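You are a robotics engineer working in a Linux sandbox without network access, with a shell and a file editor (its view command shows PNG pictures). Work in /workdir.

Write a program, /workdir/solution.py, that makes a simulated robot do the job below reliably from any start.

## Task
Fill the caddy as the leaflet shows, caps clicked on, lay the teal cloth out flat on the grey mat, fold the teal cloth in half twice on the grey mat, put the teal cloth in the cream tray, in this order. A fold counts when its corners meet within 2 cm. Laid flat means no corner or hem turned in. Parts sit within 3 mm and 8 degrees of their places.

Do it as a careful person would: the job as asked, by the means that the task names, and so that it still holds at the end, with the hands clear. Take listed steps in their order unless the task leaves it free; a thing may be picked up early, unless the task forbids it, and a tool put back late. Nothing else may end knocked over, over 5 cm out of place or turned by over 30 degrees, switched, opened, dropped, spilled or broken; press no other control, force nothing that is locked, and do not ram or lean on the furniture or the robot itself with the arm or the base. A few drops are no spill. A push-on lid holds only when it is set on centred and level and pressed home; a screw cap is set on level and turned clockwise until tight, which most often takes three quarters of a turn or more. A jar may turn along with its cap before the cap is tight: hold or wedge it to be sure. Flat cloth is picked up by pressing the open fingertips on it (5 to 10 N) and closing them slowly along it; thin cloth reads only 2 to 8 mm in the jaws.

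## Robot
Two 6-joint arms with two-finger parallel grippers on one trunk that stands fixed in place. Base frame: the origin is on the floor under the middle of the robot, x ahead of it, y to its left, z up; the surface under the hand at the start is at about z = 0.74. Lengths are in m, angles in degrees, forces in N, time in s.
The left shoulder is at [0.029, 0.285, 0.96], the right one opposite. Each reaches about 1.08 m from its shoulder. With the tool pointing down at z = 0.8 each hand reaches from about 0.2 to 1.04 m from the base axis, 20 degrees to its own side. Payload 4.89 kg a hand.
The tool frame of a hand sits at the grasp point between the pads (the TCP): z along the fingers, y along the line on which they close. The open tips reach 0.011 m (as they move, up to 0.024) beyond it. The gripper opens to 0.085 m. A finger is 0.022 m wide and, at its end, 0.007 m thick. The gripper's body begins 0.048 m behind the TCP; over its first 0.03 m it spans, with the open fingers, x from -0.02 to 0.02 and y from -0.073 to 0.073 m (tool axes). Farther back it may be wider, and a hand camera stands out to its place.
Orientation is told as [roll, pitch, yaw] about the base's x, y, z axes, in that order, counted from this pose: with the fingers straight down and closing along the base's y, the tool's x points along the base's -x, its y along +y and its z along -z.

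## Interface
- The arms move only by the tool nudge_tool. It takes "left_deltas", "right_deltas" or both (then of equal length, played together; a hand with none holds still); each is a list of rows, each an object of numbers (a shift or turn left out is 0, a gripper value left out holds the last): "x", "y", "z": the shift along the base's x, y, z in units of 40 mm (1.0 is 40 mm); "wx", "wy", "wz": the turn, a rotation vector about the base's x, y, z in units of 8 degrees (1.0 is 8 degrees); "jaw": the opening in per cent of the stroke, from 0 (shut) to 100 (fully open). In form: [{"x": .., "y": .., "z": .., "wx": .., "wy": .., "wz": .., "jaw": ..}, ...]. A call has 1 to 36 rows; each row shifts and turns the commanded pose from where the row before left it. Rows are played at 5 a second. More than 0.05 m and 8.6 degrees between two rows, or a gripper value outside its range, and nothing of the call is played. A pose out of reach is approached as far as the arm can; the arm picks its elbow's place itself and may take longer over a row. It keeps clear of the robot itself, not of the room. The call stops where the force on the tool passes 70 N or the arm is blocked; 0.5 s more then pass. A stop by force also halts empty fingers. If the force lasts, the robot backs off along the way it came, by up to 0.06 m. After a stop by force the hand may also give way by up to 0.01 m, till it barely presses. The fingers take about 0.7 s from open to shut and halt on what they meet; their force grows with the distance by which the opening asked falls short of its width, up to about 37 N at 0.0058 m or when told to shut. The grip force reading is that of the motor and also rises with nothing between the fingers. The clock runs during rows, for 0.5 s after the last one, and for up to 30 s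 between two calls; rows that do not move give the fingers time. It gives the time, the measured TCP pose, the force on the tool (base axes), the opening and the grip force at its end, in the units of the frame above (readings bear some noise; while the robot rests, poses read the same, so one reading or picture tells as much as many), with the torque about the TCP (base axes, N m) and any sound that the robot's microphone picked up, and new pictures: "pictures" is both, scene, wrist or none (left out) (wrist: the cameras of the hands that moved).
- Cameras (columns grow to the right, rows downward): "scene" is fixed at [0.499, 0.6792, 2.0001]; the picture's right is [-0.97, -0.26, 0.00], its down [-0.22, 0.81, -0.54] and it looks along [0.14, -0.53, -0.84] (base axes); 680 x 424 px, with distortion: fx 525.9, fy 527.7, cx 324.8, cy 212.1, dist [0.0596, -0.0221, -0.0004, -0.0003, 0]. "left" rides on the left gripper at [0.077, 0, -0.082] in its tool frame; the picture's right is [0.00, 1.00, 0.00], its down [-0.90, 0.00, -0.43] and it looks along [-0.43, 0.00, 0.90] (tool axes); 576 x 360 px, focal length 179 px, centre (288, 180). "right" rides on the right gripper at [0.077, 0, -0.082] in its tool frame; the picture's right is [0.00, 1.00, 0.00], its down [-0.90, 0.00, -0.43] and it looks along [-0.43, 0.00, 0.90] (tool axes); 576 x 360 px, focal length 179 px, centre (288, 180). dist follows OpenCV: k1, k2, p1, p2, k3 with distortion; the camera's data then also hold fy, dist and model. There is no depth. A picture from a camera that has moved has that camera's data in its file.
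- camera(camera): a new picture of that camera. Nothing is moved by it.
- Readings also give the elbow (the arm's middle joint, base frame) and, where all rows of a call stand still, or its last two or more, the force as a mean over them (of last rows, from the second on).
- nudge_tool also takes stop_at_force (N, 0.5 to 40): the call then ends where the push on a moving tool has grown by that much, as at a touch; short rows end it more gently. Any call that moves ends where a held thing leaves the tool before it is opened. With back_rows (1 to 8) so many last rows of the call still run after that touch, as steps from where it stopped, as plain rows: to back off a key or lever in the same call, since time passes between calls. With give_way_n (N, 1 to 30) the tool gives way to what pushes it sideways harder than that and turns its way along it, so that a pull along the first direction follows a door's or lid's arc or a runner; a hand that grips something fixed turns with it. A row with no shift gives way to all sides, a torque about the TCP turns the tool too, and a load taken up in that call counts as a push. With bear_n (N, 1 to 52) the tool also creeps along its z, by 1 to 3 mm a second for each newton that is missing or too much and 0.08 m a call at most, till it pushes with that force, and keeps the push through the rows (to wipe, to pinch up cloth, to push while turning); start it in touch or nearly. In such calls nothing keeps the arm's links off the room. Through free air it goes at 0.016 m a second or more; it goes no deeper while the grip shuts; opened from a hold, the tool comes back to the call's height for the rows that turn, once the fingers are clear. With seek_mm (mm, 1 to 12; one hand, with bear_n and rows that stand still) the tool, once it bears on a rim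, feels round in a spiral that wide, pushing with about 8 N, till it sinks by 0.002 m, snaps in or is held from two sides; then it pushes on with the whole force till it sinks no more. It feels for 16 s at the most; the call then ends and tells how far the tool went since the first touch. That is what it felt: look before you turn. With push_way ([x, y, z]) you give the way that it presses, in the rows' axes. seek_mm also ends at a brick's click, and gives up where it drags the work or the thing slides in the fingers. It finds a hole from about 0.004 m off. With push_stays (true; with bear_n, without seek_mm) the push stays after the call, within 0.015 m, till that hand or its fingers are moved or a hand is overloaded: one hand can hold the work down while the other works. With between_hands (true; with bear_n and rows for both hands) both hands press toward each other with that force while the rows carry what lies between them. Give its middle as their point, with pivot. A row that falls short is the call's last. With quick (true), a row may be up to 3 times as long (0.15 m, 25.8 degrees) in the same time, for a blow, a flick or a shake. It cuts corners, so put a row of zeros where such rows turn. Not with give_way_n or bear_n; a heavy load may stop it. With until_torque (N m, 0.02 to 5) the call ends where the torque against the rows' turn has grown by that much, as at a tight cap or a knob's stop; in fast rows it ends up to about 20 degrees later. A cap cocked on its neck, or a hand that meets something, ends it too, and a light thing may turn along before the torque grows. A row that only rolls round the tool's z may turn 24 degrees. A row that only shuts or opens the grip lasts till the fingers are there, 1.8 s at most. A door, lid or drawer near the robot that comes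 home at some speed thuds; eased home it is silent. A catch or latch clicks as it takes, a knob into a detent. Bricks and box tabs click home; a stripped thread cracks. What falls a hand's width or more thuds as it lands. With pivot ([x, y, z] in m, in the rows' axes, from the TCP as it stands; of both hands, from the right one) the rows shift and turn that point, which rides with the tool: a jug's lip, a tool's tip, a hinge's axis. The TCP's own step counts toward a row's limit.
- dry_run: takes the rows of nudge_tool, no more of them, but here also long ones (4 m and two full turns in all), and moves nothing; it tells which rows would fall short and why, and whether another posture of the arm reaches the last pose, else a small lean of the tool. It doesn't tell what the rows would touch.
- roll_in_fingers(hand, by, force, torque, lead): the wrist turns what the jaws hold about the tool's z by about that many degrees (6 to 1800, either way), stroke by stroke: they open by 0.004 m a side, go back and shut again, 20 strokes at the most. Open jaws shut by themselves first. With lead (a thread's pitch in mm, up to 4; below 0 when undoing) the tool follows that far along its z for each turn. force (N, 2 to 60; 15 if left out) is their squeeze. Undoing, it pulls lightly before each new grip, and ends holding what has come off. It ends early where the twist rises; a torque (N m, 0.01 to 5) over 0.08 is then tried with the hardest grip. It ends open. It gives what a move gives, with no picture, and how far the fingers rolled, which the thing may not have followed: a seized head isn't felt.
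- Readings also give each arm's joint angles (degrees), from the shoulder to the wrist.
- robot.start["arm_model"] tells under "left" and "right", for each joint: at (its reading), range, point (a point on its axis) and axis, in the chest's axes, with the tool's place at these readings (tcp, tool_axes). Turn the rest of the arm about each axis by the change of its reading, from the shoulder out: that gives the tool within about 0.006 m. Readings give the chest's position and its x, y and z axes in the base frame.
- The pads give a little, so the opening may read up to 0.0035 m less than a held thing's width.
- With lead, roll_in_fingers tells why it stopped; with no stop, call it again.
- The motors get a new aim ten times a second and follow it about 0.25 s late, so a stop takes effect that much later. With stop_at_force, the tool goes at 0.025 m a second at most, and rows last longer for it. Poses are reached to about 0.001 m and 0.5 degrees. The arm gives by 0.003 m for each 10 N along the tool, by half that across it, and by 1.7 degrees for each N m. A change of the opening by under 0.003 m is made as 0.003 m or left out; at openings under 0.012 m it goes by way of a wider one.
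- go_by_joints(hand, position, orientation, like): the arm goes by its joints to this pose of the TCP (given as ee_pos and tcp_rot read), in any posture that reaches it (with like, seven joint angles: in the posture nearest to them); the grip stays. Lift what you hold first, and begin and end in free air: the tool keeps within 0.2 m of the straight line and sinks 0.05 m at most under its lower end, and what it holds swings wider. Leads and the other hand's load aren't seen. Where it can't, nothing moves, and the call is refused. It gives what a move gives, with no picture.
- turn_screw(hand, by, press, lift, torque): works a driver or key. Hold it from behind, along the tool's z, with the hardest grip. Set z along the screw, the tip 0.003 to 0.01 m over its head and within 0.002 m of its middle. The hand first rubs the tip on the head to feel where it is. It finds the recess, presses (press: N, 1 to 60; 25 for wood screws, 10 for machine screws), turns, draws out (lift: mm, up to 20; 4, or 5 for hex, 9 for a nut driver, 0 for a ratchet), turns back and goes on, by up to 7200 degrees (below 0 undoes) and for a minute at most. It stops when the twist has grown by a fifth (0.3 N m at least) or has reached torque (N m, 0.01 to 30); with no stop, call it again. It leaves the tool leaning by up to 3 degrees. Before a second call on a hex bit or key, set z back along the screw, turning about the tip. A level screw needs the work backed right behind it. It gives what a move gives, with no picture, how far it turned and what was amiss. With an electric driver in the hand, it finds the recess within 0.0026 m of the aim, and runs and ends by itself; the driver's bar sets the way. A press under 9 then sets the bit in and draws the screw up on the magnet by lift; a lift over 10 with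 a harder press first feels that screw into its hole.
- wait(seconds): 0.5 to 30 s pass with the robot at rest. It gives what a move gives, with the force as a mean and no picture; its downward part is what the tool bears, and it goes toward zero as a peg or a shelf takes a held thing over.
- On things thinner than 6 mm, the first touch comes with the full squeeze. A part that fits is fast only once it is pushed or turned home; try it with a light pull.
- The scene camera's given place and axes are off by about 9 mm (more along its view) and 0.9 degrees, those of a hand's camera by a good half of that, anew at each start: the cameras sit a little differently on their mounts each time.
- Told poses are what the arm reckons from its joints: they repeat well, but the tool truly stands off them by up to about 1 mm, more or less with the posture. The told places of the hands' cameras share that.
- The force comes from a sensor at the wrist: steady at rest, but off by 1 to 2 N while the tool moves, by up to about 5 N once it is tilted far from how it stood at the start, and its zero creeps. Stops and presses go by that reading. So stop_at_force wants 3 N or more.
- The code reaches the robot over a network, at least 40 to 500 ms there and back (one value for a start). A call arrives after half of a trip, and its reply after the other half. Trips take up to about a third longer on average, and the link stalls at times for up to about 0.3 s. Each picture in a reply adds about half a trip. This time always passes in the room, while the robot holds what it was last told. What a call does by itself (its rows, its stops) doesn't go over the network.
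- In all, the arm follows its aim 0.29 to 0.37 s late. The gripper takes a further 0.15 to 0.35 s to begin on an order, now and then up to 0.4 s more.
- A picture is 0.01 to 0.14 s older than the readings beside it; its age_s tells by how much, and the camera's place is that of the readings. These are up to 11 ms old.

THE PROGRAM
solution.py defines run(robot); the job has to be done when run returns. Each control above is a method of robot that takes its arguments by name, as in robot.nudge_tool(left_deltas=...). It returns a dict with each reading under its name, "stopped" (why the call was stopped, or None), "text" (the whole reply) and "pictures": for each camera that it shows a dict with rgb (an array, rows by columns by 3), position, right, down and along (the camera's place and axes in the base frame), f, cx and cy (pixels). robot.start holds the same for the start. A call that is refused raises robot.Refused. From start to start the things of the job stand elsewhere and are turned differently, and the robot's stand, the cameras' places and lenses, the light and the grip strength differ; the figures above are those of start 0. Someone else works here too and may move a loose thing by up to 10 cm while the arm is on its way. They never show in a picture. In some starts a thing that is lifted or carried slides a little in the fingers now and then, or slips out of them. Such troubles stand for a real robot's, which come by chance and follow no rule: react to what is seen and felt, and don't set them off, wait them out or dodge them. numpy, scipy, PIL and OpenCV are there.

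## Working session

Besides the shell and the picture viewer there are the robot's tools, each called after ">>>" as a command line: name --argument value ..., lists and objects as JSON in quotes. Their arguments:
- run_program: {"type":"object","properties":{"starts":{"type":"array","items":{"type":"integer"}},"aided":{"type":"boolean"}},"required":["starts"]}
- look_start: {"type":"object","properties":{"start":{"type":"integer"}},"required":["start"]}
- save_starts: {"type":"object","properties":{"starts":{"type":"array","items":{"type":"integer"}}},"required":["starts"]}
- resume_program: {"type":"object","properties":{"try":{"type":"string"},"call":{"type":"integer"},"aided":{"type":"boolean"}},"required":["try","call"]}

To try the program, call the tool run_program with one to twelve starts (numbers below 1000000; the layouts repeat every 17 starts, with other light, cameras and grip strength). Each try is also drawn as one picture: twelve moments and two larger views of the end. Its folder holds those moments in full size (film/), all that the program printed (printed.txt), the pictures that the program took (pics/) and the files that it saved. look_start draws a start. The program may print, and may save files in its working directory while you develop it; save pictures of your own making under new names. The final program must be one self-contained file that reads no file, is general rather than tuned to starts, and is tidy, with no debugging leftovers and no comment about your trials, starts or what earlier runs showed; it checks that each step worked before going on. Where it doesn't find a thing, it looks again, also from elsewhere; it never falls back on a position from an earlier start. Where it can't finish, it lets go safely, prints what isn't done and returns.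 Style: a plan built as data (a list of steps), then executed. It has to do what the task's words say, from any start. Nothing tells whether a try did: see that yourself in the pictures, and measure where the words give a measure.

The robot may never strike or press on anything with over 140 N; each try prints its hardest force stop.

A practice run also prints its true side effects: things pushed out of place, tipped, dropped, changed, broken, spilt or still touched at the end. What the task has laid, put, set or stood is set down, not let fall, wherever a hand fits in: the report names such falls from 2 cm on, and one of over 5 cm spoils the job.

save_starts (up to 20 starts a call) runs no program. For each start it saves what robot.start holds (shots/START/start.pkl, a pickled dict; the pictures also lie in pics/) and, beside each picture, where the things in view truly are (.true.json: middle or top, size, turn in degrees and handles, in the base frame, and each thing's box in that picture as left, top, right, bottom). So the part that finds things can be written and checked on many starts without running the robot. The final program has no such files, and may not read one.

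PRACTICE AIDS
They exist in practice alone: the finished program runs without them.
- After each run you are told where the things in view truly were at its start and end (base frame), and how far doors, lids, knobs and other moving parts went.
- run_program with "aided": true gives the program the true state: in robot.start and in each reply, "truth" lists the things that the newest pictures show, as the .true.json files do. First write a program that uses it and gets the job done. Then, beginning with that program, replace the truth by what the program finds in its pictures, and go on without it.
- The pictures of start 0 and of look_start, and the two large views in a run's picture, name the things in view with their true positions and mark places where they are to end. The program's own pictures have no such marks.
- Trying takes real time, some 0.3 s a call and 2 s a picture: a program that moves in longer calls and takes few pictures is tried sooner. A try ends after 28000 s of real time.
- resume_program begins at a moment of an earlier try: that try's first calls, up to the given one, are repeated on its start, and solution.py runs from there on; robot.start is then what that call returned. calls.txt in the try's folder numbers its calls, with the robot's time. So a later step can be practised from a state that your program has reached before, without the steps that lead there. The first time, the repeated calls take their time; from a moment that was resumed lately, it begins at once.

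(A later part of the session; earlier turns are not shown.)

View /workdir/v/a.png

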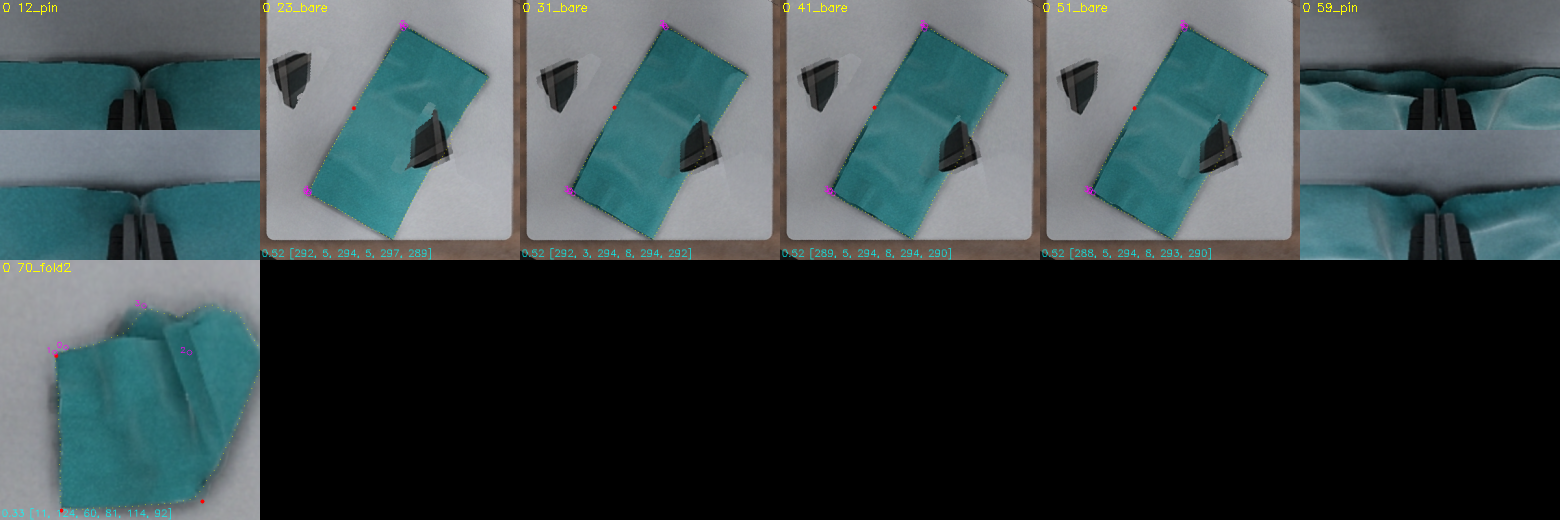

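```bash
cd /workdir && ls && ls dev && wc -l dev/*.py && cat mk.sh
```

```text
__pycache__
calls.py
cor.py
dev
dev_025
dev_028
dev_036
dev_037
f.sh
lg.sh
lib.py
logs.py
mk.sh
mont.py
pics
r.sh
runs
sheet.py
shots
solution.py
sp.sh
start0
t_cal.py
t_dp.py
t_f1.py
t_geo.py
t_parts.py
t_prof.py
t_tray.py
t_zoom.py
truth.py
v
a_geom.py
b_view.py
c_rig.py
d_parts.py
devlog.py
e1.py
e2.py
e_room.py
f_caddy.py
g_cloth.py
h_handle.py
i_spread.py
j_fold.py
k_tray.py
lib0.py
x_c1.py
x_c2.py
x_c3.py
x_c4.py
x_c5.py
x_c6.py
x_c7.py
x_caddy.py
x_cal.py
x_f1.py
x_f2.py
x_f3.py
x_f4.py
x_f5.py
x_f6.py
x_i1.py
x_i2.py
x_p1.py
x_s1.py
x_s2.py
x_util.py
   113 dev/a_geom.py
   240 dev/b_view.py
   118 dev/c_rig.py
   222 dev/d_parts.py
    66 dev/devlog.py
    18 dev/e1.py
    23 dev/e2.py
    82 dev/e_room.py
   211 dev/f_caddy.py
   127 dev/g_cloth.py
   159 dev/h_handle.py
   296 dev/i_spread.py
   160 dev/j_fold.py
    69 dev/k_tray.py
    56 dev/lib0.py
    56 dev/x_c1.py
    24 dev/x_c2.py
    28 dev/x_c3.py
    36 dev/x_c4.py
    22 dev/x_c5.py
    15 dev/x_c6.py
    10 dev/x_c7.py
     9 dev/x_caddy.py
    18 dev/x_cal.py
    27 dev/x_f1.py
    16 dev/x_f2.py
    13 dev/x_f3.py
     5 dev/x_f4.py
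     5 dev/x_f5.py
     4 dev/x_f6.py
    31 dev/x_i1.py
    29 dev/x_i2.py
    11 dev/x_p1.py
    20 dev/x_s1.py
     9 dev/x_s2.py
    50 dev/x_util.py
  2398 total
#!/bin/bash
# usage: mk.sh main-file...   (development build with logging)
cd /workdir; cat dev/[a-m]_*.py > lib.py; cat lib.py "$@" dev/devlog.py > solution.py; python3 -m py_compile solution.py
printf 'def note(*a): print(*a)\ndef keep(n,i): cv2.imwrite("/workdir/v/k_"+n+".png",i)\n' >> lib.py
```

```bash
cd /workdir && cat dev/a_geom.py dev/b_view.py dev/c_rig.py
```

```text
"""Fills the cleaning caddy, then spreads the teal cloth, folds it twice and puts it in the tray."""
from collections import namedtuple

import cv2
import numpy as np
from scipy import ndimage
from scipy.optimize import least_squares
from scipy.spatial.transform import Rotation

HANDS = ("left", "right")
OTHER = {"left": "right", "right": "left"}
SIDE = {"left": 1.0, "right": -1.0}
UP = np.array([0.0, 0.0, 1.0])
FINGERS_DOWN = np.diag([-1.0, 1.0, -1.0])
STROKE = 0.085

TABLE_Z = 0.74
MAT_SIDE, MAT_Z = 0.38, TABLE_Z + 0.002


class Failed(Exception):
    """A step can't be finished."""


# ---------------------------------------------------------------- geometry

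def unit(v):
    return np.asarray(v, float) / max(np.linalg.norm(v), 1e-12)


def dist(a, b):
    return float(np.linalg.norm(np.subtract(a, b)))


def at(xy, z):
    return np.array([xy[0], xy[1], z], float)


def heading(degrees):
    return np.array([np.cos(np.radians(degrees)), np.sin(np.radians(degrees))])


def frame(degrees):
    return np.column_stack([heading(degrees), heading(degrees + 90)])


def bearing(v):
    return float(np.degrees(np.arctan2(v[1], v[0])))


def wrap(degrees, period=360.0):
    return (degrees + period / 2) % period - period / 2


def across(v):
    return np.array([-v[1], v[0]])


def turn(rotvec_degrees):
    return Rotation.from_rotvec(rotvec_degrees, degrees=True).as_matrix()


def rotvec(matrix):
    return Rotation.from_matrix(matrix).as_rotvec(degrees=True)


def down(yaw=0.0, lean=(0.0, 0.0)):
    """Tool axes with the fingers down; lean is the way they point off plumb, its length in degrees."""
    return turn([lean[1], -lean[0], 0.0]) @ turn(yaw * UP) @ FINGERS_DOWN


def tip_reach(gap):
    """How far the finger tips stand beyond the TCP at this opening."""
    link = 0.0572
    return 0.024 - link + np.sqrt(link ** 2 - (gap / 2 - 0.005) ** 2)


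class ArmModel:
    """Kinematics of one arm, to tell beforehand which poses it reaches."""

    def __init__(self, model, chest_position, chest_axes):
        chest = np.array(chest_axes, float).T
        self.used = [i for i, axis in enumerate(model["axis"]) if np.any(axis)]
        self.zero = np.array(model["at"])[self.used]
        self.range = np.array(model["range"])[self.used]
        self.points = np.array(model["point"])[self.used] @ chest.T + chest_position
        self.axes = np.array(model["axis"])[self.used] @ chest.T
        self.tcp = chest @ model["tcp"] + chest_position
        self.tool = chest @ np.array(model["tool_axes"]).T

    def forward(self, joints):
        rotation, shift, axes, points = np.eye(3), np.zeros(3), [], []
        for step, axis, point in zip(turn(self.axes * (joints - self.zero)[:, None]), self.axes, self.points):
            axes.append(rotation @ axis)
            points.append(rotation @ point + shift)
            shift = shift + rotation @ (point - step @ point)
            rotation = rotation @ step
        return rotation @ self.tcp + shift, rotation @ self.tool, np.array(axes), np.array(points)

    def solve(self, position, axes, joints):
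        """Joint angles for the pose, near the given ones; None if it is out of easy reach."""
        for _ in range(40):
            tcp, tool, joint_axes, points = self.forward(joints)
            error = np.r_[position - tcp, 0.3 * np.radians(rotvec(axes @ tool.T))]
            if np.linalg.norm(error) < 3e-4:
                within = np.all((joints > self.range[:, 0] + 3) & (joints < self.range[:, 1] - 3))
                return joints if within and joints[2] > 16 and 20 < joints[4] < 160 else None
            jacobian = np.vstack([np.cross(joint_axes, tcp - points).T, 0.3 * joint_axes.T])
            step = np.degrees(np.linalg.solve(jacobian.T @ jacobian + 1e-4 * np.eye(6), jacobian.T @ error))
            joints = joints + step * min(1.0, 20 / np.abs(step).max())
        return None


# ---------------------------------------------------------------- pictures

MAT_GREY = np.array([160.0, 162.0, 166.0])
# Hue, half its range, and the saturation from which it counts.
HUES = {"red": (0, 12, 0.5), "orange": (24, 12, 0.58), "yellow": (50, 15, 0.48), "green": (128, 32, 0.3),
        "teal": (183, 13, 0.26), "blue": (222, 20, 0.36), "purple": (278, 32, 0.3)}


def ramp(value, zero, one):
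    return np.clip((value - zero) / (one - zero), 0, 1)


def disc(radius):
    y, x = np.mgrid[-int(radius):int(radius) + 1, -int(radius):int(radius) + 1]
    return (np.hypot(x, y) <= radius).astype(np.uint8)


class Camera:
    """What has been learnt of a camera: how it really sits on its mount, and its colour cast."""

    def __init__(self):
        self.mount = np.zeros(6)
        self.gain = np.ones(3)


class View:
    """One picture, with the means to go between its pixels and the base frame."""

    def __init__(self, picture, camera, gap=None):
        self.raw = np.asarray(picture["rgb"], np.float32)
        self.camera = camera
        self.told_axes = Rotation.from_matrix(
            np.column_stack([picture["right"], picture["down"], picture["along"]])).as_matrix()
        self.told_origin = np.array(picture["position"], float)
        self.focal = np.array([picture["f"], picture.get("fy", picture["f"])])
        self.centre = np.array([picture["cx"], picture["cy"]]) - 0.5
        self.radial = np.asarray(picture.get("dist", np.zeros(5)))[:2]
        self.gap = gap
        self.clear = np.ones(self.raw.shape[:2], np.float32)
        self.refresh()

    def refresh(self):
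        self.axes, self.origin = self.pose(self.camera.mount)
        self.rgb = self.raw * self.camera.gain.astype(np.float32)
        self.colours = {}
        if self.gap is not None:
            self.hide_gripper(self.gap)

    def pose(self, mount):
        return self.told_axes @ turn(mount[3:]), self.told_origin + self.told_axes @ mount[:3]

    def hide_gripper(self, gap):
        """Marks the pixels that a hand's own gripper may cover."""
        to_camera = np.array([[0.0, 1.0, 0.0], [-0.903, 0.0, -0.43], [-0.43, 0.0, 0.903]])
        half, tip, mount = gap / 2, tip_reach(gap), self.camera.mount
        boxes = [((-0.022, 0.022), (-0.04, 0.04), (-0.075, -0.046))]
        for s in (-1, 1):
            boxes.append(((-0.011, 0.011), (s * half, s * (half + 0.007)), (tip - 0.04, tip - 0.003)))
            boxes.append(((-0.008, 0.008), (s * half, s * (half + 0.014)), (tip - 0.04, tip - 0.012)))
            boxes.append(((-0.014, 0.014), (s * 0.7 * half, s * (half + 0.028)), (-0.06, tip - 0.041)))
        covered = np.zeros(self.raw.shape[:2], np.uint8)
        for box in boxes:
            corners = np.array(np.meshgrid(*box)).reshape(3, -1).T
            q = ((corners - [0.077, 0.0, -0.082]) @ to_camera.T - mount[:3]) @ turn(mount[3:])
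            pixels = q[:, :2] / q[:, 2:] * self.focal + self.centre
            cv2.fillConvexPoly(covered, cv2.convexHull(np.round(pixels).astype(np.int32)), 1)
        self.clear = 1 - cv2.dilate(covered, disc(3 if mount.any() else 18)).astype(np.float32)

    def colour(self, name):
        """How surely each pixel has this colour, from 0 to 1."""
        if name not in self.colours:
            hue, saturation, value = cv2.split(cv2.cvtColor(cv2.GaussianBlur(self.rgb, (0, 0), 0.5), cv2.COLOR_RGB2HSV))
            if name == "pale":
                likeness = ramp(saturation, 0.26, 0.14) * ramp(value, 70, 100)
            elif name == "wood":
                likeness = ramp(np.abs(wrap(hue - 18)), 25, 15) * ramp(saturation, 0.18, 0.26) * ramp(value, 35, 55)
            elif name == "cream":
                likeness = ramp(np.abs(wrap(hue - 46)), 22, 14) * ramp(saturation, 0.04, 0.09) * ramp(value, 55, 85)
            elif name == "edge":
                likeness = ramp(cv2.morphologyEx(np.log(value * (1 - saturation) + 10), cv2.MORPH_GRADIENT, disc(1)), 0.04, 0.2)
            else:
                middle, width, least = HUES[name]
                likeness = (ramp(np.abs(wrap(hue - middle)), 1.3 * width, 0.7 * width)
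                            * ramp(saturation, least - 0.09, least + 0.09) * ramp(saturation * value, 8, 20))
            self.colours[name] = likeness.astype(np.float32)
        return self.colours[name]

    def project(self, points, mount=None):
        axes, origin = (self.axes, self.origin) if mount is None else self.pose(mount)
        q = (np.asarray(points) - origin) @ axes
        flat = q[..., :2] / np.maximum(q[..., 2:], 1e-4)
        r2 = np.minimum((flat ** 2).sum(-1, keepdims=True), 1.5)
        return flat * (1 + self.radial[0] * r2 + self.radial[1] * r2 ** 2) * self.focal + self.centre

    def rays(self, pixels, mount=None):
        axes = self.axes if mount is None else self.pose(mount)[0]
        flat = (np.asarray(pixels, float) - self.centre) / self.focal
        r2 = (flat ** 2).sum(-1, keepdims=True)
        flat = flat / (1 + self.radial[0] * r2 + self.radial[1] * r2 ** 2)
        return np.concatenate([flat, np.ones_like(r2)], -1) @ axes.T

    def on_plane(self, pixels, z, mount=None):
        origin = self.origin if mount is None else self.pose(mount)[1]
        rays = self.rays(pixels, mount)
        return (origin + rays * (z - origin[2]) / np.minimum(rays[..., 2:], -1e-6))[..., :2]

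    def sample(self, pixels, image=None):
        """The image (the colours, if none is given) at these pixels; zero outside the picture."""
        image = self.rgb if image is None else image
        flat = np.clip(pixels, -9, 9999).reshape(-1, 2).astype(np.float32)
        padded = np.pad(flat, ((0, -len(flat) % 1024), (0, 0))).reshape(-1, 1024, 2)
        values = cv2.remap(image, padded, None, cv2.INTER_LINEAR)
        return values.reshape(-1, *image.shape[2:])[:len(flat)].reshape(pixels.shape[:-1] + image.shape[2:])

    def sees(self, pixels):
        return self.sample(pixels, self.clear) > 0.99


class Grid:
    """A rectangle of the table as a raster: rows run along x, columns along y."""

    def __init__(self, low, high, cell):
        self.low, self.cell = np.array(low, float), cell
        self.xy = np.stack(np.meshgrid(np.arange(low[0], high[0], cell), np.arange(low[1], high[1], cell),
                                       indexing="ij"), -1)

    def pixels(self, view, z):
        return view.project(lifted(self.xy, z))

    def best(self, score):
        return self.xy[np.unravel_index(np.argmax(score), score.shape)].copy()

    def index(self, xy):
        return (np.asarray(xy) - self.low) / self.cell

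    def read(self, image, xy):
        return ndimage.map_coordinates(np.asarray(image, np.float32), np.moveaxis(self.index(xy), -1, 0), order=1)


def lifted(xy, z):
    return np.concatenate([xy, np.broadcast_to(z, xy.shape[:-1])[..., None]], -1)


def square_outline(centre, yaw, side, count, margin):
    """Points along the four sides of a square, and the outward direction at each."""
    normals = np.repeat([heading(yaw + 90 * k) for k in range(4)], count, 0)
    along = np.tile(np.linspace(-1, 1, count) * (side / 2 - margin), 4)[:, None]
    return centre + normals * side / 2 + along * normals[:, ::-1] * [-1, 1], normals


def square_search(grid, image, side, band):
    """Centre, yaw and contrast of the square that is highest in the image just inside its edge, against outside."""
    reach = int(0.75 * side / grid.cell) + int(band / grid.cell) + 1
    offsets = np.stack(np.mgrid[-reach:reach + 1, -reach:reach + 1], -1) * grid.cell
    found = []
    for yaw in np.arange(-45, 45, 3.0):
        edge = np.maximum(np.abs(offsets @ heading(yaw)), np.abs(offsets @ heading(yaw + 90))) - side / 2
        inside, outside = (edge < 0) & (edge > -band), (edge > 0) & (edge < band)
        kernel = (inside / inside.sum() - outside / outside.sum()).astype(np.float32)
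        score = cv2.filter2D(image.astype(np.float32), -1, kernel, borderType=cv2.BORDER_CONSTANT)
        found.append((score.max(), yaw, grid.best(score)))
    contrast, yaw, centre = max(found, key=lambda f: f[0])
    return centre, yaw, contrast


def edge_pixels(view, image, points, normals, reach):
    """Where the image falls most steeply on the way outward through each point: pixels, and by how much it falls."""
    start = view.project(points)
    way = view.project(points + normals * 1e-3) - start
    span = np.clip(np.linalg.norm(way, axis=-1, keepdims=True) * reach / 1e-3, 2.0, 25.0)
    way = way / np.maximum(np.linalg.norm(way, axis=-1, keepdims=True), 1e-9)
    pixels = start[:, None] + (np.linspace(-1, 1, 41) * span)[..., None] * way[:, None]
    fall = view.sample(pixels - 0.8 * way[:, None], image) - view.sample(pixels + 0.8 * way[:, None], image)
    top = fall.max(1, keepdims=True)
    peak = np.argmax(fall, 1)
    close = np.abs(np.arange(41) - peak[:, None]) * span / 20 < 1.8
    weight = np.clip(fall - 0.6 * top, 0, None) * close + 1e-9
    found = (pixels * weight[..., None]).sum(1) / weight.sum(1, keepdims=True)
    seen = view.sees(found - 3 * way) & view.sees(found + 3 * way) & (peak > 0) & (peak < 40)
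    return found, np.where(seen, top[:, 0], 0.0), way


def warmth(rgb):
    return (rgb[..., 0] - rgb[..., 2]) / (rgb[..., 0] + rgb[..., 2] + 10)


Square = namedtuple("Square", "centre yaw")


def find_mat(views):
    """The grey mat, roughly: a square of its size that is paler and cooler than the wood around it."""
    grid = Grid((0.1, -0.9), (1.4, 0.9), 0.005)
    total, count = 0.0, 0.0
    for view in views:
        pixels = grid.pixels(view, MAT_Z)
        rgb, seen = view.sample(pixels), view.sees(pixels)
        wood = np.clip((warmth(rgb) - 0.08) / 0.08, 0, 1)
        pale = np.clip((rgb.min(-1) - 90) / 30, 0, 1) * (1 - wood)
        total, count = total + (pale - wood) * seen, count + seen
    centre, yaw, contrast = square_search(grid, total / np.maximum(count, 1), MAT_SIDE, 0.025)
    return Square(centre, yaw) if contrast > 0.7 else None


def calibrate(camera, views, mat):
    """Fits the camera's mount and the mat's place to the mat's edges in several views; None if they don't agree."""
    values = np.r_[camera.mount, mat.centre, mat.yaw, MAT_SIDE]
    spread = np.r_[[0.006] * 3, [0.8] * 3]
    for reach, tolerance in ((0.03, 3.0), (0.012, 0.7), (0.004, 0.3), (0.003, 0.2)):
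        points, normals = square_outline(values[6:8], values[8], values[9], 60, 0.025)
        sides, edges = np.repeat(np.arange(4), 60), []
        for view in views:
            found, fall, way = edge_pixels(view, view.rgb[..., 2].copy(), lifted(points, MAT_Z), lifted(normals, 0), reach)
            inner, outer = view.sample(found - 3 * way), view.sample(found + 3 * way)
            good = (fall > 20) & (warmth(outer) - warmth(inner) > 0.1) & (inner.min(1) > 90)
            size = np.linalg.norm(view.on_plane(found + way, MAT_Z) - view.on_plane(found, MAT_Z), axis=1)
            edges.append((view, found[good], sides[good], size[good]))

        def misfit(v):
            outward = np.array([heading(v[8] + 90 * k) for k in range(4)])
            off = [(((view.on_plane(found, MAT_Z, v[:6]) - v[6:8]) * outward[side]).sum(1) - v[9] / 2) / size
                   for view, found, side, size in edges]
            return np.concatenate(off + [0.2 * v[:6] / spread, [0.2 * (v[9] - MAT_SIDE) / 0.001]])

        fit = least_squares(misfit, values, loss="cauchy", f_scale=tolerance, x_scale=np.r_[spread, 0.01, 0.01, 1, 0.01])
        values = fit.x
        camera.mount = values[:6]
        for view in views:
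            view.refresh()
    if np.sum(np.abs(fit.fun) < 0.4) < 80 * len(views):
        camera.mount = np.zeros(6)
        return None
    inside = lifted(square_outline(values[6:8], values[8], 0.6 * MAT_SIDE, 30, 0)[0], MAT_Z)
    greys = np.vstack([v.sample(v.project(inside), v.raw)[v.sees(v.project(inside))] for v in views])
    camera.gain = MAT_GREY / np.median(greys, 0)
    for view in views:
        view.refresh()
    calibrate.fit = fit  #DEV
    return Square(values[6:8], values[8])


# ---------------------------------------------------------------- moving the arms

Pose = namedtuple("Pose", "position axes gap", defaults=(None, None))
ROW_SHIFT, ROW_TURN, MOST_ROWS = 0.04, 8.0, 36


class Rig:
    """The robot, driven by absolute poses."""

    def __init__(self, robot):
        self.robot = robot
        self.reply = robot.start
        self.cameras = {name: Camera() for name in HANDS + ("scene",)}
        self.models = {hand: ArmModel(robot.start["arm_model"][hand], robot.start["chest position"],
                                      robot.start["chest axes"]) for hand in HANDS}

    def position(self, hand):
        return np.array(self.reply[hand + "_ee_pos"], float)

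    def axes(self, hand):
        return Rotation.from_euler("xyz", self.reply[hand + "_tcp_rot"], degrees=True).as_matrix() @ FINGERS_DOWN

    def gap(self, hand):
        return self.reply[hand + "_finger_gap"]

    def force(self, hand):
        return np.array(self.reply.get(hand + "_mean force", self.reply[hand + "_contact_force"]), float)

    def reaches(self, hand, position, axes):
        model = self.models[hand]
        return model.solve(np.asarray(position), axes, model.zero) is not None

    def leaning(self, hand, positions, axes, level=False):
        """The axes, leant away from the shoulder no more than it takes to reach all the positions.

        With level, both finger tips stay equally high."""
        positions = np.atleast_2d(positions)
        hinge = at(-across(unit(positions.mean(0)[:2] - self.models[hand].points[0, :2])), 0)
        if level:
            hinge = axes[:, 1] * np.sign(hinge @ axes[:, 1])
        for degrees in range(0, 56, 5):
            leant = turn(hinge * degrees) @ axes
            if all(self.reaches(hand, p, leant) for p in positions):
                return leant
        return self.leaning(hand, positions, axes) if level else leant

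    def yaw(self, hand):
        return wrap(bearing(self.axes(hand)[:, 1]) - 90)

    def rows(self, paths, step, still):
        """Rows that take each hand through its poses; the hands pass their n-th poses together."""
        now = {hand: Pose(self.position(hand), self.axes(hand), self.gap(hand)) for hand in paths}
        rows = {hand: [] for hand in paths}
        for k in range(max(map(len, paths.values()))):
            legs = {}
            for hand, path in paths.items():
                goal, here = path[min(k, len(path) - 1)], now[hand]
                now[hand] = Pose(*(old if new is None else new for old, new in zip(here, goal)))
                legs[hand] = (now[hand].position - here.position, self.twist(here.axes, now[hand].axes), goal.gap)
            count = max(1, *(int(np.ceil(max(np.linalg.norm(shift) / step, np.linalg.norm(twist) / ROW_TURN) - 1e-6))
                             for shift, twist, _ in legs.values()))
            for hand, (shift, twist, gap) in legs.items():
                row = dict(zip(("x", "y", "z", "wx", "wy", "wz"),
                               (np.r_[shift / ROW_SHIFT, twist / ROW_TURN] / count).tolist()))
                if gap is not None:
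                    row["jaw"] = float(np.clip(100 * gap / STROKE, 0, 100))
                rows[hand] += [dict(row) for _ in range(count)]
        return {hand: rows[hand] + [{} for _ in range(still)] for hand in paths}

    @staticmethod
    def twist(start, goal):
        """The turn between two tool attitudes that doesn't pass the end of the wrist's range."""
        vector = rotvec(goal @ start.T)
        change = bearing(-goal[:, 0]) - bearing(-start[:, 0])
        if abs(change) > 170 and change * vector[2] < 0 and np.linalg.norm(vector) > 90:
            return vector - 360 * unit(vector)
        return vector

    def play(self, rows, **options):
        count = len(next(iter(rows.values())))
        for first in range(0, count, MOST_ROWS):
            part = {hand + "_deltas": own[first:first + MOST_ROWS] for hand, own in rows.items()}
            self.reply = self.robot.nudge_tool(**part, **options)
            if self.reply["stopped"] or "out of reach" in self.reply["text"]:
                return False
        return True

    def move(self, step=ROW_SHIFT, still=0, options=None, **paths):
        """Moves hands through poses (one or a list each); False if the robot stopped on the way."""
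        paths = {hand: [path] if isinstance(path, Pose) else path for hand, path in paths.items()}
        return self.play(self.rows(paths, step, still), **(options or {}))

    def go(self, hand, *poses, step=ROW_SHIFT, still=0, **options):
        return self.move(step, still, options, **{hand: list(poses)})

    def felt_leave(self):
        return "left the tool" in (self.reply["stopped"] or "")

    def shift(self, step=ROW_SHIFT, still=0, **poses):
        """Moves hands to one pose each, also past a stop for something that left the fingers."""
        for _ in range(4):
            arrived = self.move(step, still, **poses)
            if arrived or not self.felt_leave():
                return arrived
        return False

    def set_gap(self, **gaps):
        rows = {hand: [{"jaw": float(np.clip(100 * gap / STROKE, 0, 100))}] for hand, gap in gaps.items()}
        if not self.play(rows):
            self.play(rows)

    def view(self, name, picture):
        return View(picture, self.cameras[name], self.gap(name) if name in HANDS else None)

    def look(self, name):
        return self.view(name, self.robot.camera(camera=name)["pictures"][name])
```

```bash
cd /workdir && cat dev/g_cloth.py dev/h_handle.py
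```

```text
# ---------------------------------------------------------------- seeing the cloth

CLOTH_SIDE = 0.295
CLOTH_Z = MAT_Z + 0.001
Tip = namedtuple("Tip", "xy inward angle hems")


class Outline:
    """The cloth's silhouette on the table, as a closed line of evenly spaced points."""
    STEP = 0.002

    def __init__(self, grid, mask):
        self.grid, self.mask = grid, mask
        self.area = mask.sum() * grid.cell ** 2
        self.centre = grid.xy[mask].mean(0)
        line = max(cv2.findContours(mask.astype(np.uint8), cv2.RETR_EXTERNAL, cv2.CHAIN_APPROX_NONE)[0], key=len)
        line = ndimage.gaussian_filter1d(grid.low + line[:, 0, ::-1] * grid.cell, 1.0, axis=0, mode="wrap")
        if cv2.contourArea(line.astype(np.float32), oriented=True) < 0:
            line = line[::-1]
        way = np.r_[0, np.cumsum(np.linalg.norm(np.diff(line, axis=0), axis=1))]
        self.points = np.column_stack([np.interp(np.arange(0, way[-1], self.STEP), way, line[:, k]) for k in (0, 1)])

    def along(self, index, length):
        return self.points[(index + int(round(length / self.STEP))) % len(self.points)]

    def tip(self, index, length=0.03):
        xy = self.points[index]
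        hems = [unit(self.along(index, s * length) - self.along(index, s * 0.004)) for s in (1, -1)]
        angle = (bearing(hems[1]) - bearing(hems[0])) % 360
        return Tip(xy, heading(bearing(hems[0]) + angle / 2), angle, hems)

    def end(self, way, slack=0.02):
        """The sharpest point among those that lie farthest this way."""
        reach = self.points @ way
        near = np.flatnonzero(reach > reach.max() - slack)
        return self.tip(min(near, key=lambda k: self.tip(k, 0.016).angle - 1500 * reach[k]))

    def corners(self):
        """The points at which the outline turns by about a right angle."""
        angles = np.array([self.tip(k, 0.024).angle for k in range(len(self.points))])
        sharpest = angles == ndimage.minimum_filter1d(angles, 25, mode="wrap")
        return [self.tip(k, 0.05) for k in np.flatnonzero(sharpest & (angles < 125))]

    def depth(self, xy):
        """How far these points lie inside the outline; below zero, outside."""
        xy = np.atleast_2d(xy)
        away = np.linalg.norm(xy[:, None] - self.points, axis=-1).min(1)
        return np.where(self.grid.read(self.mask, xy) > 0.5, away, -away)

    def edge(self, start, way):
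        """Where a ray from inside leaves the cloth."""
        ray = start + np.arange(0, 0.3, 0.0002)[:, None] * way
        return ray[np.argmax(self.grid.read(self.mask, ray) < 0.5)]

    def yaw(self, about=0.0):
        return about + wrap(cv2.minAreaRect((self.points * 1000).astype(np.float32))[2] - about, 90)


class Quad:
    """Four straight hems fitted to an outline. Its own axes u (ahead) and v (left) run from -1 to 1."""
    SIGNS = ((1, 1), (-1, 1), (-1, -1), (1, -1))

    def __init__(self, outline, about=0.0):
        axes = frame(outline.yaw(about))
        ends = [np.argmax(outline.points @ (axes @ signs)) for signs in self.SIGNS]
        lines = []
        for first, last in zip(ends, np.roll(ends, -1)):
            hem = np.roll(outline.points, -first, 0)[:max((last - first) % len(outline.points), 8)]
            hem = hem[len(hem) // 8:len(hem) - len(hem) // 8]
            line = cv2.fitLine((hem * 1000).astype(np.float32), cv2.DIST_HUBER, 1.5, 0.01, 0.01).ravel().astype(float)
            lines.append((across(line[:2]), across(line[:2]) @ line[2:] / 1000))
        self.corners = np.array([np.linalg.lstsq([a[0], b[0]], [a[1], b[1]], rcond=None)[0]
                                 for a, b in zip(lines[-1:] + lines, lines)])
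        self.centre = self.corners.mean(0)
        self.length = (dist(self.point(1, 1), self.point(-1, 1)) + dist(self.point(1, -1), self.point(-1, -1))) / 2
        self.width = (dist(self.point(1, 1), self.point(1, -1)) + dist(self.point(-1, 1), self.point(-1, -1))) / 2
        self.sides = np.linalg.norm(self.corners - np.roll(self.corners, -1, 0), axis=1)
        self.yaw = bearing(self.point(1, 0) - self.point(-1, 0))
        self.skew = abs(wrap(bearing(self.point(0, 1) - self.point(0, -1)) - self.yaw - 90))
        border = np.vstack([np.linspace(a, b, 40)[7:-7] for a, b in zip(self.corners, np.roll(self.corners, -1, 0))])
        self.ragged = np.abs(outline.depth(border)).max()
        self.lacks = -outline.depth(self.corners)

    def point(self, u, v):
        return sum((1 + u * su) * (1 + v * sv) / 4 * corner for (su, sv), corner in zip(self.SIGNS, self.corners))


def see_cloth(views, grid):
    """The outline of the largest teal patch, or None."""
    mask = (overhead(views, grid, "teal", CLOTH_Z, 12) > 0.5).astype(np.uint8)
    mask = cv2.morphologyEx(cv2.morphologyEx(mask, cv2.MORPH_OPEN, disc(1.5)), cv2.MORPH_CLOSE, disc(0.003 / grid.cell))
    labels, _ = ndimage.label(mask)
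    mask = labels == 1 + np.argmax(np.bincount(labels.ravel(), minlength=2)[1:])
    if mask.sum() * grid.cell ** 2 < 0.001:
        return None
    hidden = ~np.any([view.sees(grid.pixels(view, CLOTH_Z)) for view in views], 0)
    hull = cv2.fillConvexPoly(np.zeros(mask.shape, np.uint8), cv2.convexHull(cv2.findNonZero(mask.astype(np.uint8))), 1)
    outline = Outline(grid, ndimage.binary_fill_holes(mask | (hull & cv2.dilate(hidden.astype(np.uint8), disc(3)) > 0)))
    outline.views = views  #DEV
    return outline


def around(xy, reach=0.3):
    return Grid(xy - reach, xy + reach, 0.001)


def show(name, outline, marks=(), middle=None, reach=0.23):  #DEV
    middle = outline.centre if middle is None else middle  #DEV
    grid = Grid(middle - reach, middle + reach, reach / 200)  #DEV
    total, count = 0, 0  #DEV
    for view in outline.views:  #DEV
        pixels = grid.pixels(view, CLOTH_Z); w = view.sees(pixels)[..., None] + 1e-6 * view.sample(pixels, np.ones_like(view.clear))[..., None]; w = w / np.linalg.norm(lifted(grid.xy, CLOTH_Z) - view.origin, axis=-1)[..., None] ** 12  #DEV
        total, count = total + view.sample(pixels) * w, count + w  #DEV
    image = np.clip(total / (count + 1e-9), 0, 255).astype(np.uint8)[:400, :400][::-1, ::-1, ::-1].copy()  #DEV
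    dot = lambda xy: tuple(399 - int(v) for v in np.round(grid.index(xy))[::-1])  #DEV
    for p in outline.points[::3]: cv2.circle(image, dot(p), 0, (0, 255, 255))  #DEV
    for p in marks: cv2.circle(image, dot(p), 3, (0, 0, 255), -1)  #DEV
    t = getattr(globals().get('SPY'), 'truth', {}).get('teal cloth')  #DEV
    for k, p in enumerate(t['own_corners'] if t else []):  #DEV
        cv2.circle(image, dot(p[:2]), 4, (255, 0, 255), 1); cv2.putText(image, str(k), dot(np.array(p[:2]) + [0, .008]), 0, .4, (255, 0, 255))  #DEV
    if t:  #DEV
        c = np.array(t['own_corners']); d = [int(1000 * dist(c[i], c[j])) for i, j in ((0, 1), (1, 2), (2, 3), (3, 0), (0, 2), (1, 3))]  #DEV
        cv2.putText(image, f"{t['lies_open']} {d}", (2, 394), 0, .5, (255, 255, 0), 1)  #DEV
        note('TRUE', name, round(outline.area, 4), t['lies_open'], d, np.round((c[:, 2] - MAT_Z) * 1000).astype(int), t['top_z'])  #DEV
    keep(name, image)  #DEV


# ---------------------------------------------------------------- handling the cloth

PINCH_FORCE = 8
EMPTY_GAP = 0.0001
LOW_TRAVEL_Z = 0.86
DOWNWARD = [0, 0, -1]


class Lost(Exception):
    """The cloth isn't in the fingers, or doesn't lie as it should."""


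def closing_along(way, about=0.0):
    """The yaw nearest to the given one at which the fingers close along this direction."""
    return about + wrap(bearing(way) - 90 - about, 180)


def tips_over(place, hand, xy, height, axes, gap=0.0):
    """The pose with the lowest edge of the finger tips so high over this point of the mat."""
    def tcp(tool):
        return at(xy, MAT_Z + height) - tip_reach(gap) * tool[:, 2] + 0.011 * abs(tool[2, 0]) * UP

    leant = axes
    for _ in range(2):
        leant = place.rig.leaning(hand, [tcp(leant), tcp(leant) + 0.03 * UP], axes, level=height < 0.05)
    return Pose(tcp(leant), leant)


def tips_of(rig, hand):
    """Where the finger tips are; their height counts from the mat."""
    return rig.position(hand) + tip_reach(rig.gap(hand)) * rig.axes(hand)[:, 2] - MAT_Z * UP


def rise(place, hands, height, step=0.02, still=0):
    rig = place.rig
    rig.shift(step, still, **{hand: Pose(rig.position(hand) + height * UP) for hand in hands})


def press_on(place, grips, gap, force, clear=0.006, **options):
    """Sets the open finger tips of one or both hands on the cloth. A grip is a point and the tool's axes."""
    rig = place.rig
    low = {hand: tips_over(place, hand, xy, clear, axes, gap) for hand, (xy, axes) in grips.items()}
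    place.fly(LOW_TRAVEL_Z, **{hand: Pose(pose.position + 0.03 * UP, pose.axes, gap) for hand, pose in low.items()})
    if any(dist(rig.position(hand), pose.position) > 0.04 for hand, pose in low.items()):
        raise Lost("the hand doesn't get to the cloth")
    rig.shift(0.015, 1, **low)
    rig.play({hand: [{}] * 5 for hand in grips}, bear_n=force, push_way=DOWNWARD, **options)


def narrowing(gap):
    """Openings by which to close slowly. The last step is long, since the jaws pass over short ones near the end."""
    return [*np.linspace(gap, 0.013, 2 + int(max(gap - 0.02, 0) / 0.006))[1:], 0.0]


def lift_grip(place, hands):
    """Lifts shut fingers off the mat. Gives the hands that hold cloth."""
    rig = place.rig
    rig.shift(0.008, 2, **{hand: Pose(rig.position(hand) + 0.016 * UP, gap=0.0) for hand in hands})
    note('gaps', {h: (rig.gap(h), rig.reply[h + '_grasp_force']) for h in hands})  #DEV
    return [hand for hand in hands if rig.gap(hand) > EMPTY_GAP]


def pinch(place, grips, gap, clear=0.006, force=PINCH_FORCE):
    """Gathers the cloth under the finger tips and lifts it a little. Gives the hands that hold it."""
    rig = place.rig
    press_on(place, grips, gap, force, clear)
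    for _ in range(4):
        rows = [{"jaw": float(100 * g / STROKE)} for g in narrowing(max(0.013, *map(rig.gap, grips)))] + [{}] * 2
        if rig.play({hand: rows for hand in grips}, bear_n=force, push_way=DOWNWARD):
            break
    return lift_grip(place, grips)


def scoop(place, edges, axes, travel, force=PINCH_FORCE):
    """Takes all layers at edges of the cloth, each a point and the way out: the outer finger slides in along the mat
    and pushes them up against the inner one, which stays where it is. Gives the hands that hold cloth."""
    rig, gap = place.rig, travel + 0.004

    def pose(hand, opening):
        (xy, out), tool = edges[hand], axes[hand]
        closing = tool[:, 1] * np.sign(tool[:2, 1] @ out)
        pad = at(xy + (opening - travel) * out, MAT_Z + 0.007 * abs(tool[2, 1]) + 0.011 * abs(tool[2, 0]))
        return Pose(pad - closing * opening / 2 - tip_reach(opening) * tool[:, 2], tool, opening)

    def raised(hand, opening, height):
        return pose(hand, opening)._replace(position=pose(hand, opening).position + height * UP)

    place.fly(LOW_TRAVEL_Z, **{hand: raised(hand, gap, 0.035) for hand in edges})
    rig.shift(0.015, 2, **{hand: raised(hand, gap, 0.006) for hand in edges})
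    if any(dist(rig.position(hand), raised(hand, gap, 0.006).position) > 0.006 for hand in edges):
        raise Lost("the hand doesn't get to the cloth")
    rig.play({hand: [{}] * 5 for hand in edges}, bear_n=force, push_way=DOWNWARD)
    heights = {hand: rig.position(hand)[2] - pose(hand, gap).position[2] for hand in edges}
    note('press', heights)  #DEV
    openings = np.repeat(narrowing(gap), 1)
    rig.move(still=3, options=dict(bear_n=force, push_way=DOWNWARD),
             **{hand: [raised(hand, opening, heights[hand]) for opening in openings] for hand in edges})
    return lift_grip(place, edges)


def carry(place, *stations, step=ROW_SHIFT, still=0):
    """Takes hands that hold the cloth through stations, each a pose per hand, and makes sure that they still do."""
    rig = place.rig
    for poses in stations:
        rig.shift(step, still, **poses)
        if any(rig.gap(hand) < EMPTY_GAP for hand in poses):
            raise Lost("the cloth slipped from the fingers")
        if any(dist(rig.position(hand), pose.position) > 0.02 for hand, pose in poses.items()):
            raise Lost("the hand is held up")


def sweep(place, stations, step=ROW_SHIFT, still=0):
    """Like carry, but without a halt at the stations."""
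    rig = place.rig
    if not rig.move(step, still, **{hand: [poses[hand] for poses in stations] for hand in stations[0]}):
        carry(place, stations[-1], step=step, still=still)
    if any(rig.gap(hand) < EMPTY_GAP for hand in stations[0]):
        raise Lost("the cloth slipped from the fingers")


def release(place, *hands, gap=0.035):
    rig = place.rig
    rig.set_gap(**{hand: gap for hand in hands})
    rig.shift(0.02, **{hand: Pose(rig.position(hand) - 0.05 * rig.axes(hand)[:, 2]) for hand in hands})


def abreast(place, middle, angle, width, height, axes):
    """Both hands side by side, facing this way, with their finger tips so far apart."""
    return {hand: tips_over(place, hand, middle + SIDE[hand] * width / 2 * heading(angle + 90), height, axes[hand])
            for hand in HANDS}


def aside(place, hand):
    return place.hover(hand, place.spot(-0.12, 0.33 * SIDE[hand]), 0.95)


def look_at_cloth(place, hand, xy, z=0.93):
    outline = see_cloth([place.look_from(hand, place.hover(hand, xy + [0.04, 0.0], z), z)], around(xy))
    if outline is None:
        raise Lost("the cloth isn't where it was laid")
    return outline


def overview(place):
    """The cloth's outline, seen by both hands from over the mat, or else from over the rest of the table."""
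    rig, views = place.rig, []
    for ahead, out, z in ((-0.06, 0.11, 1.0), (0.04, 0.3, 1.05), (-0.12, 0.42, 1.05)):
        place.fly(still=2, **{hand: place.hover(hand, place.spot(ahead, out * SIDE[hand]), z) for hand in HANDS})
        views += [rig.look(hand) for hand in HANDS]
        outline = see_cloth(views, place.grid(0.003))
        if outline:
            return see_cloth(views, around(outline.centre))
    raise Failed("the teal cloth is not to be seen on the table")


def on_mat(place, points, margin=0.0):
    return bool(np.all(np.abs((points - place.mat.centre) @ frame(place.mat.yaw)) < MAT_SIDE / 2 + margin))
```

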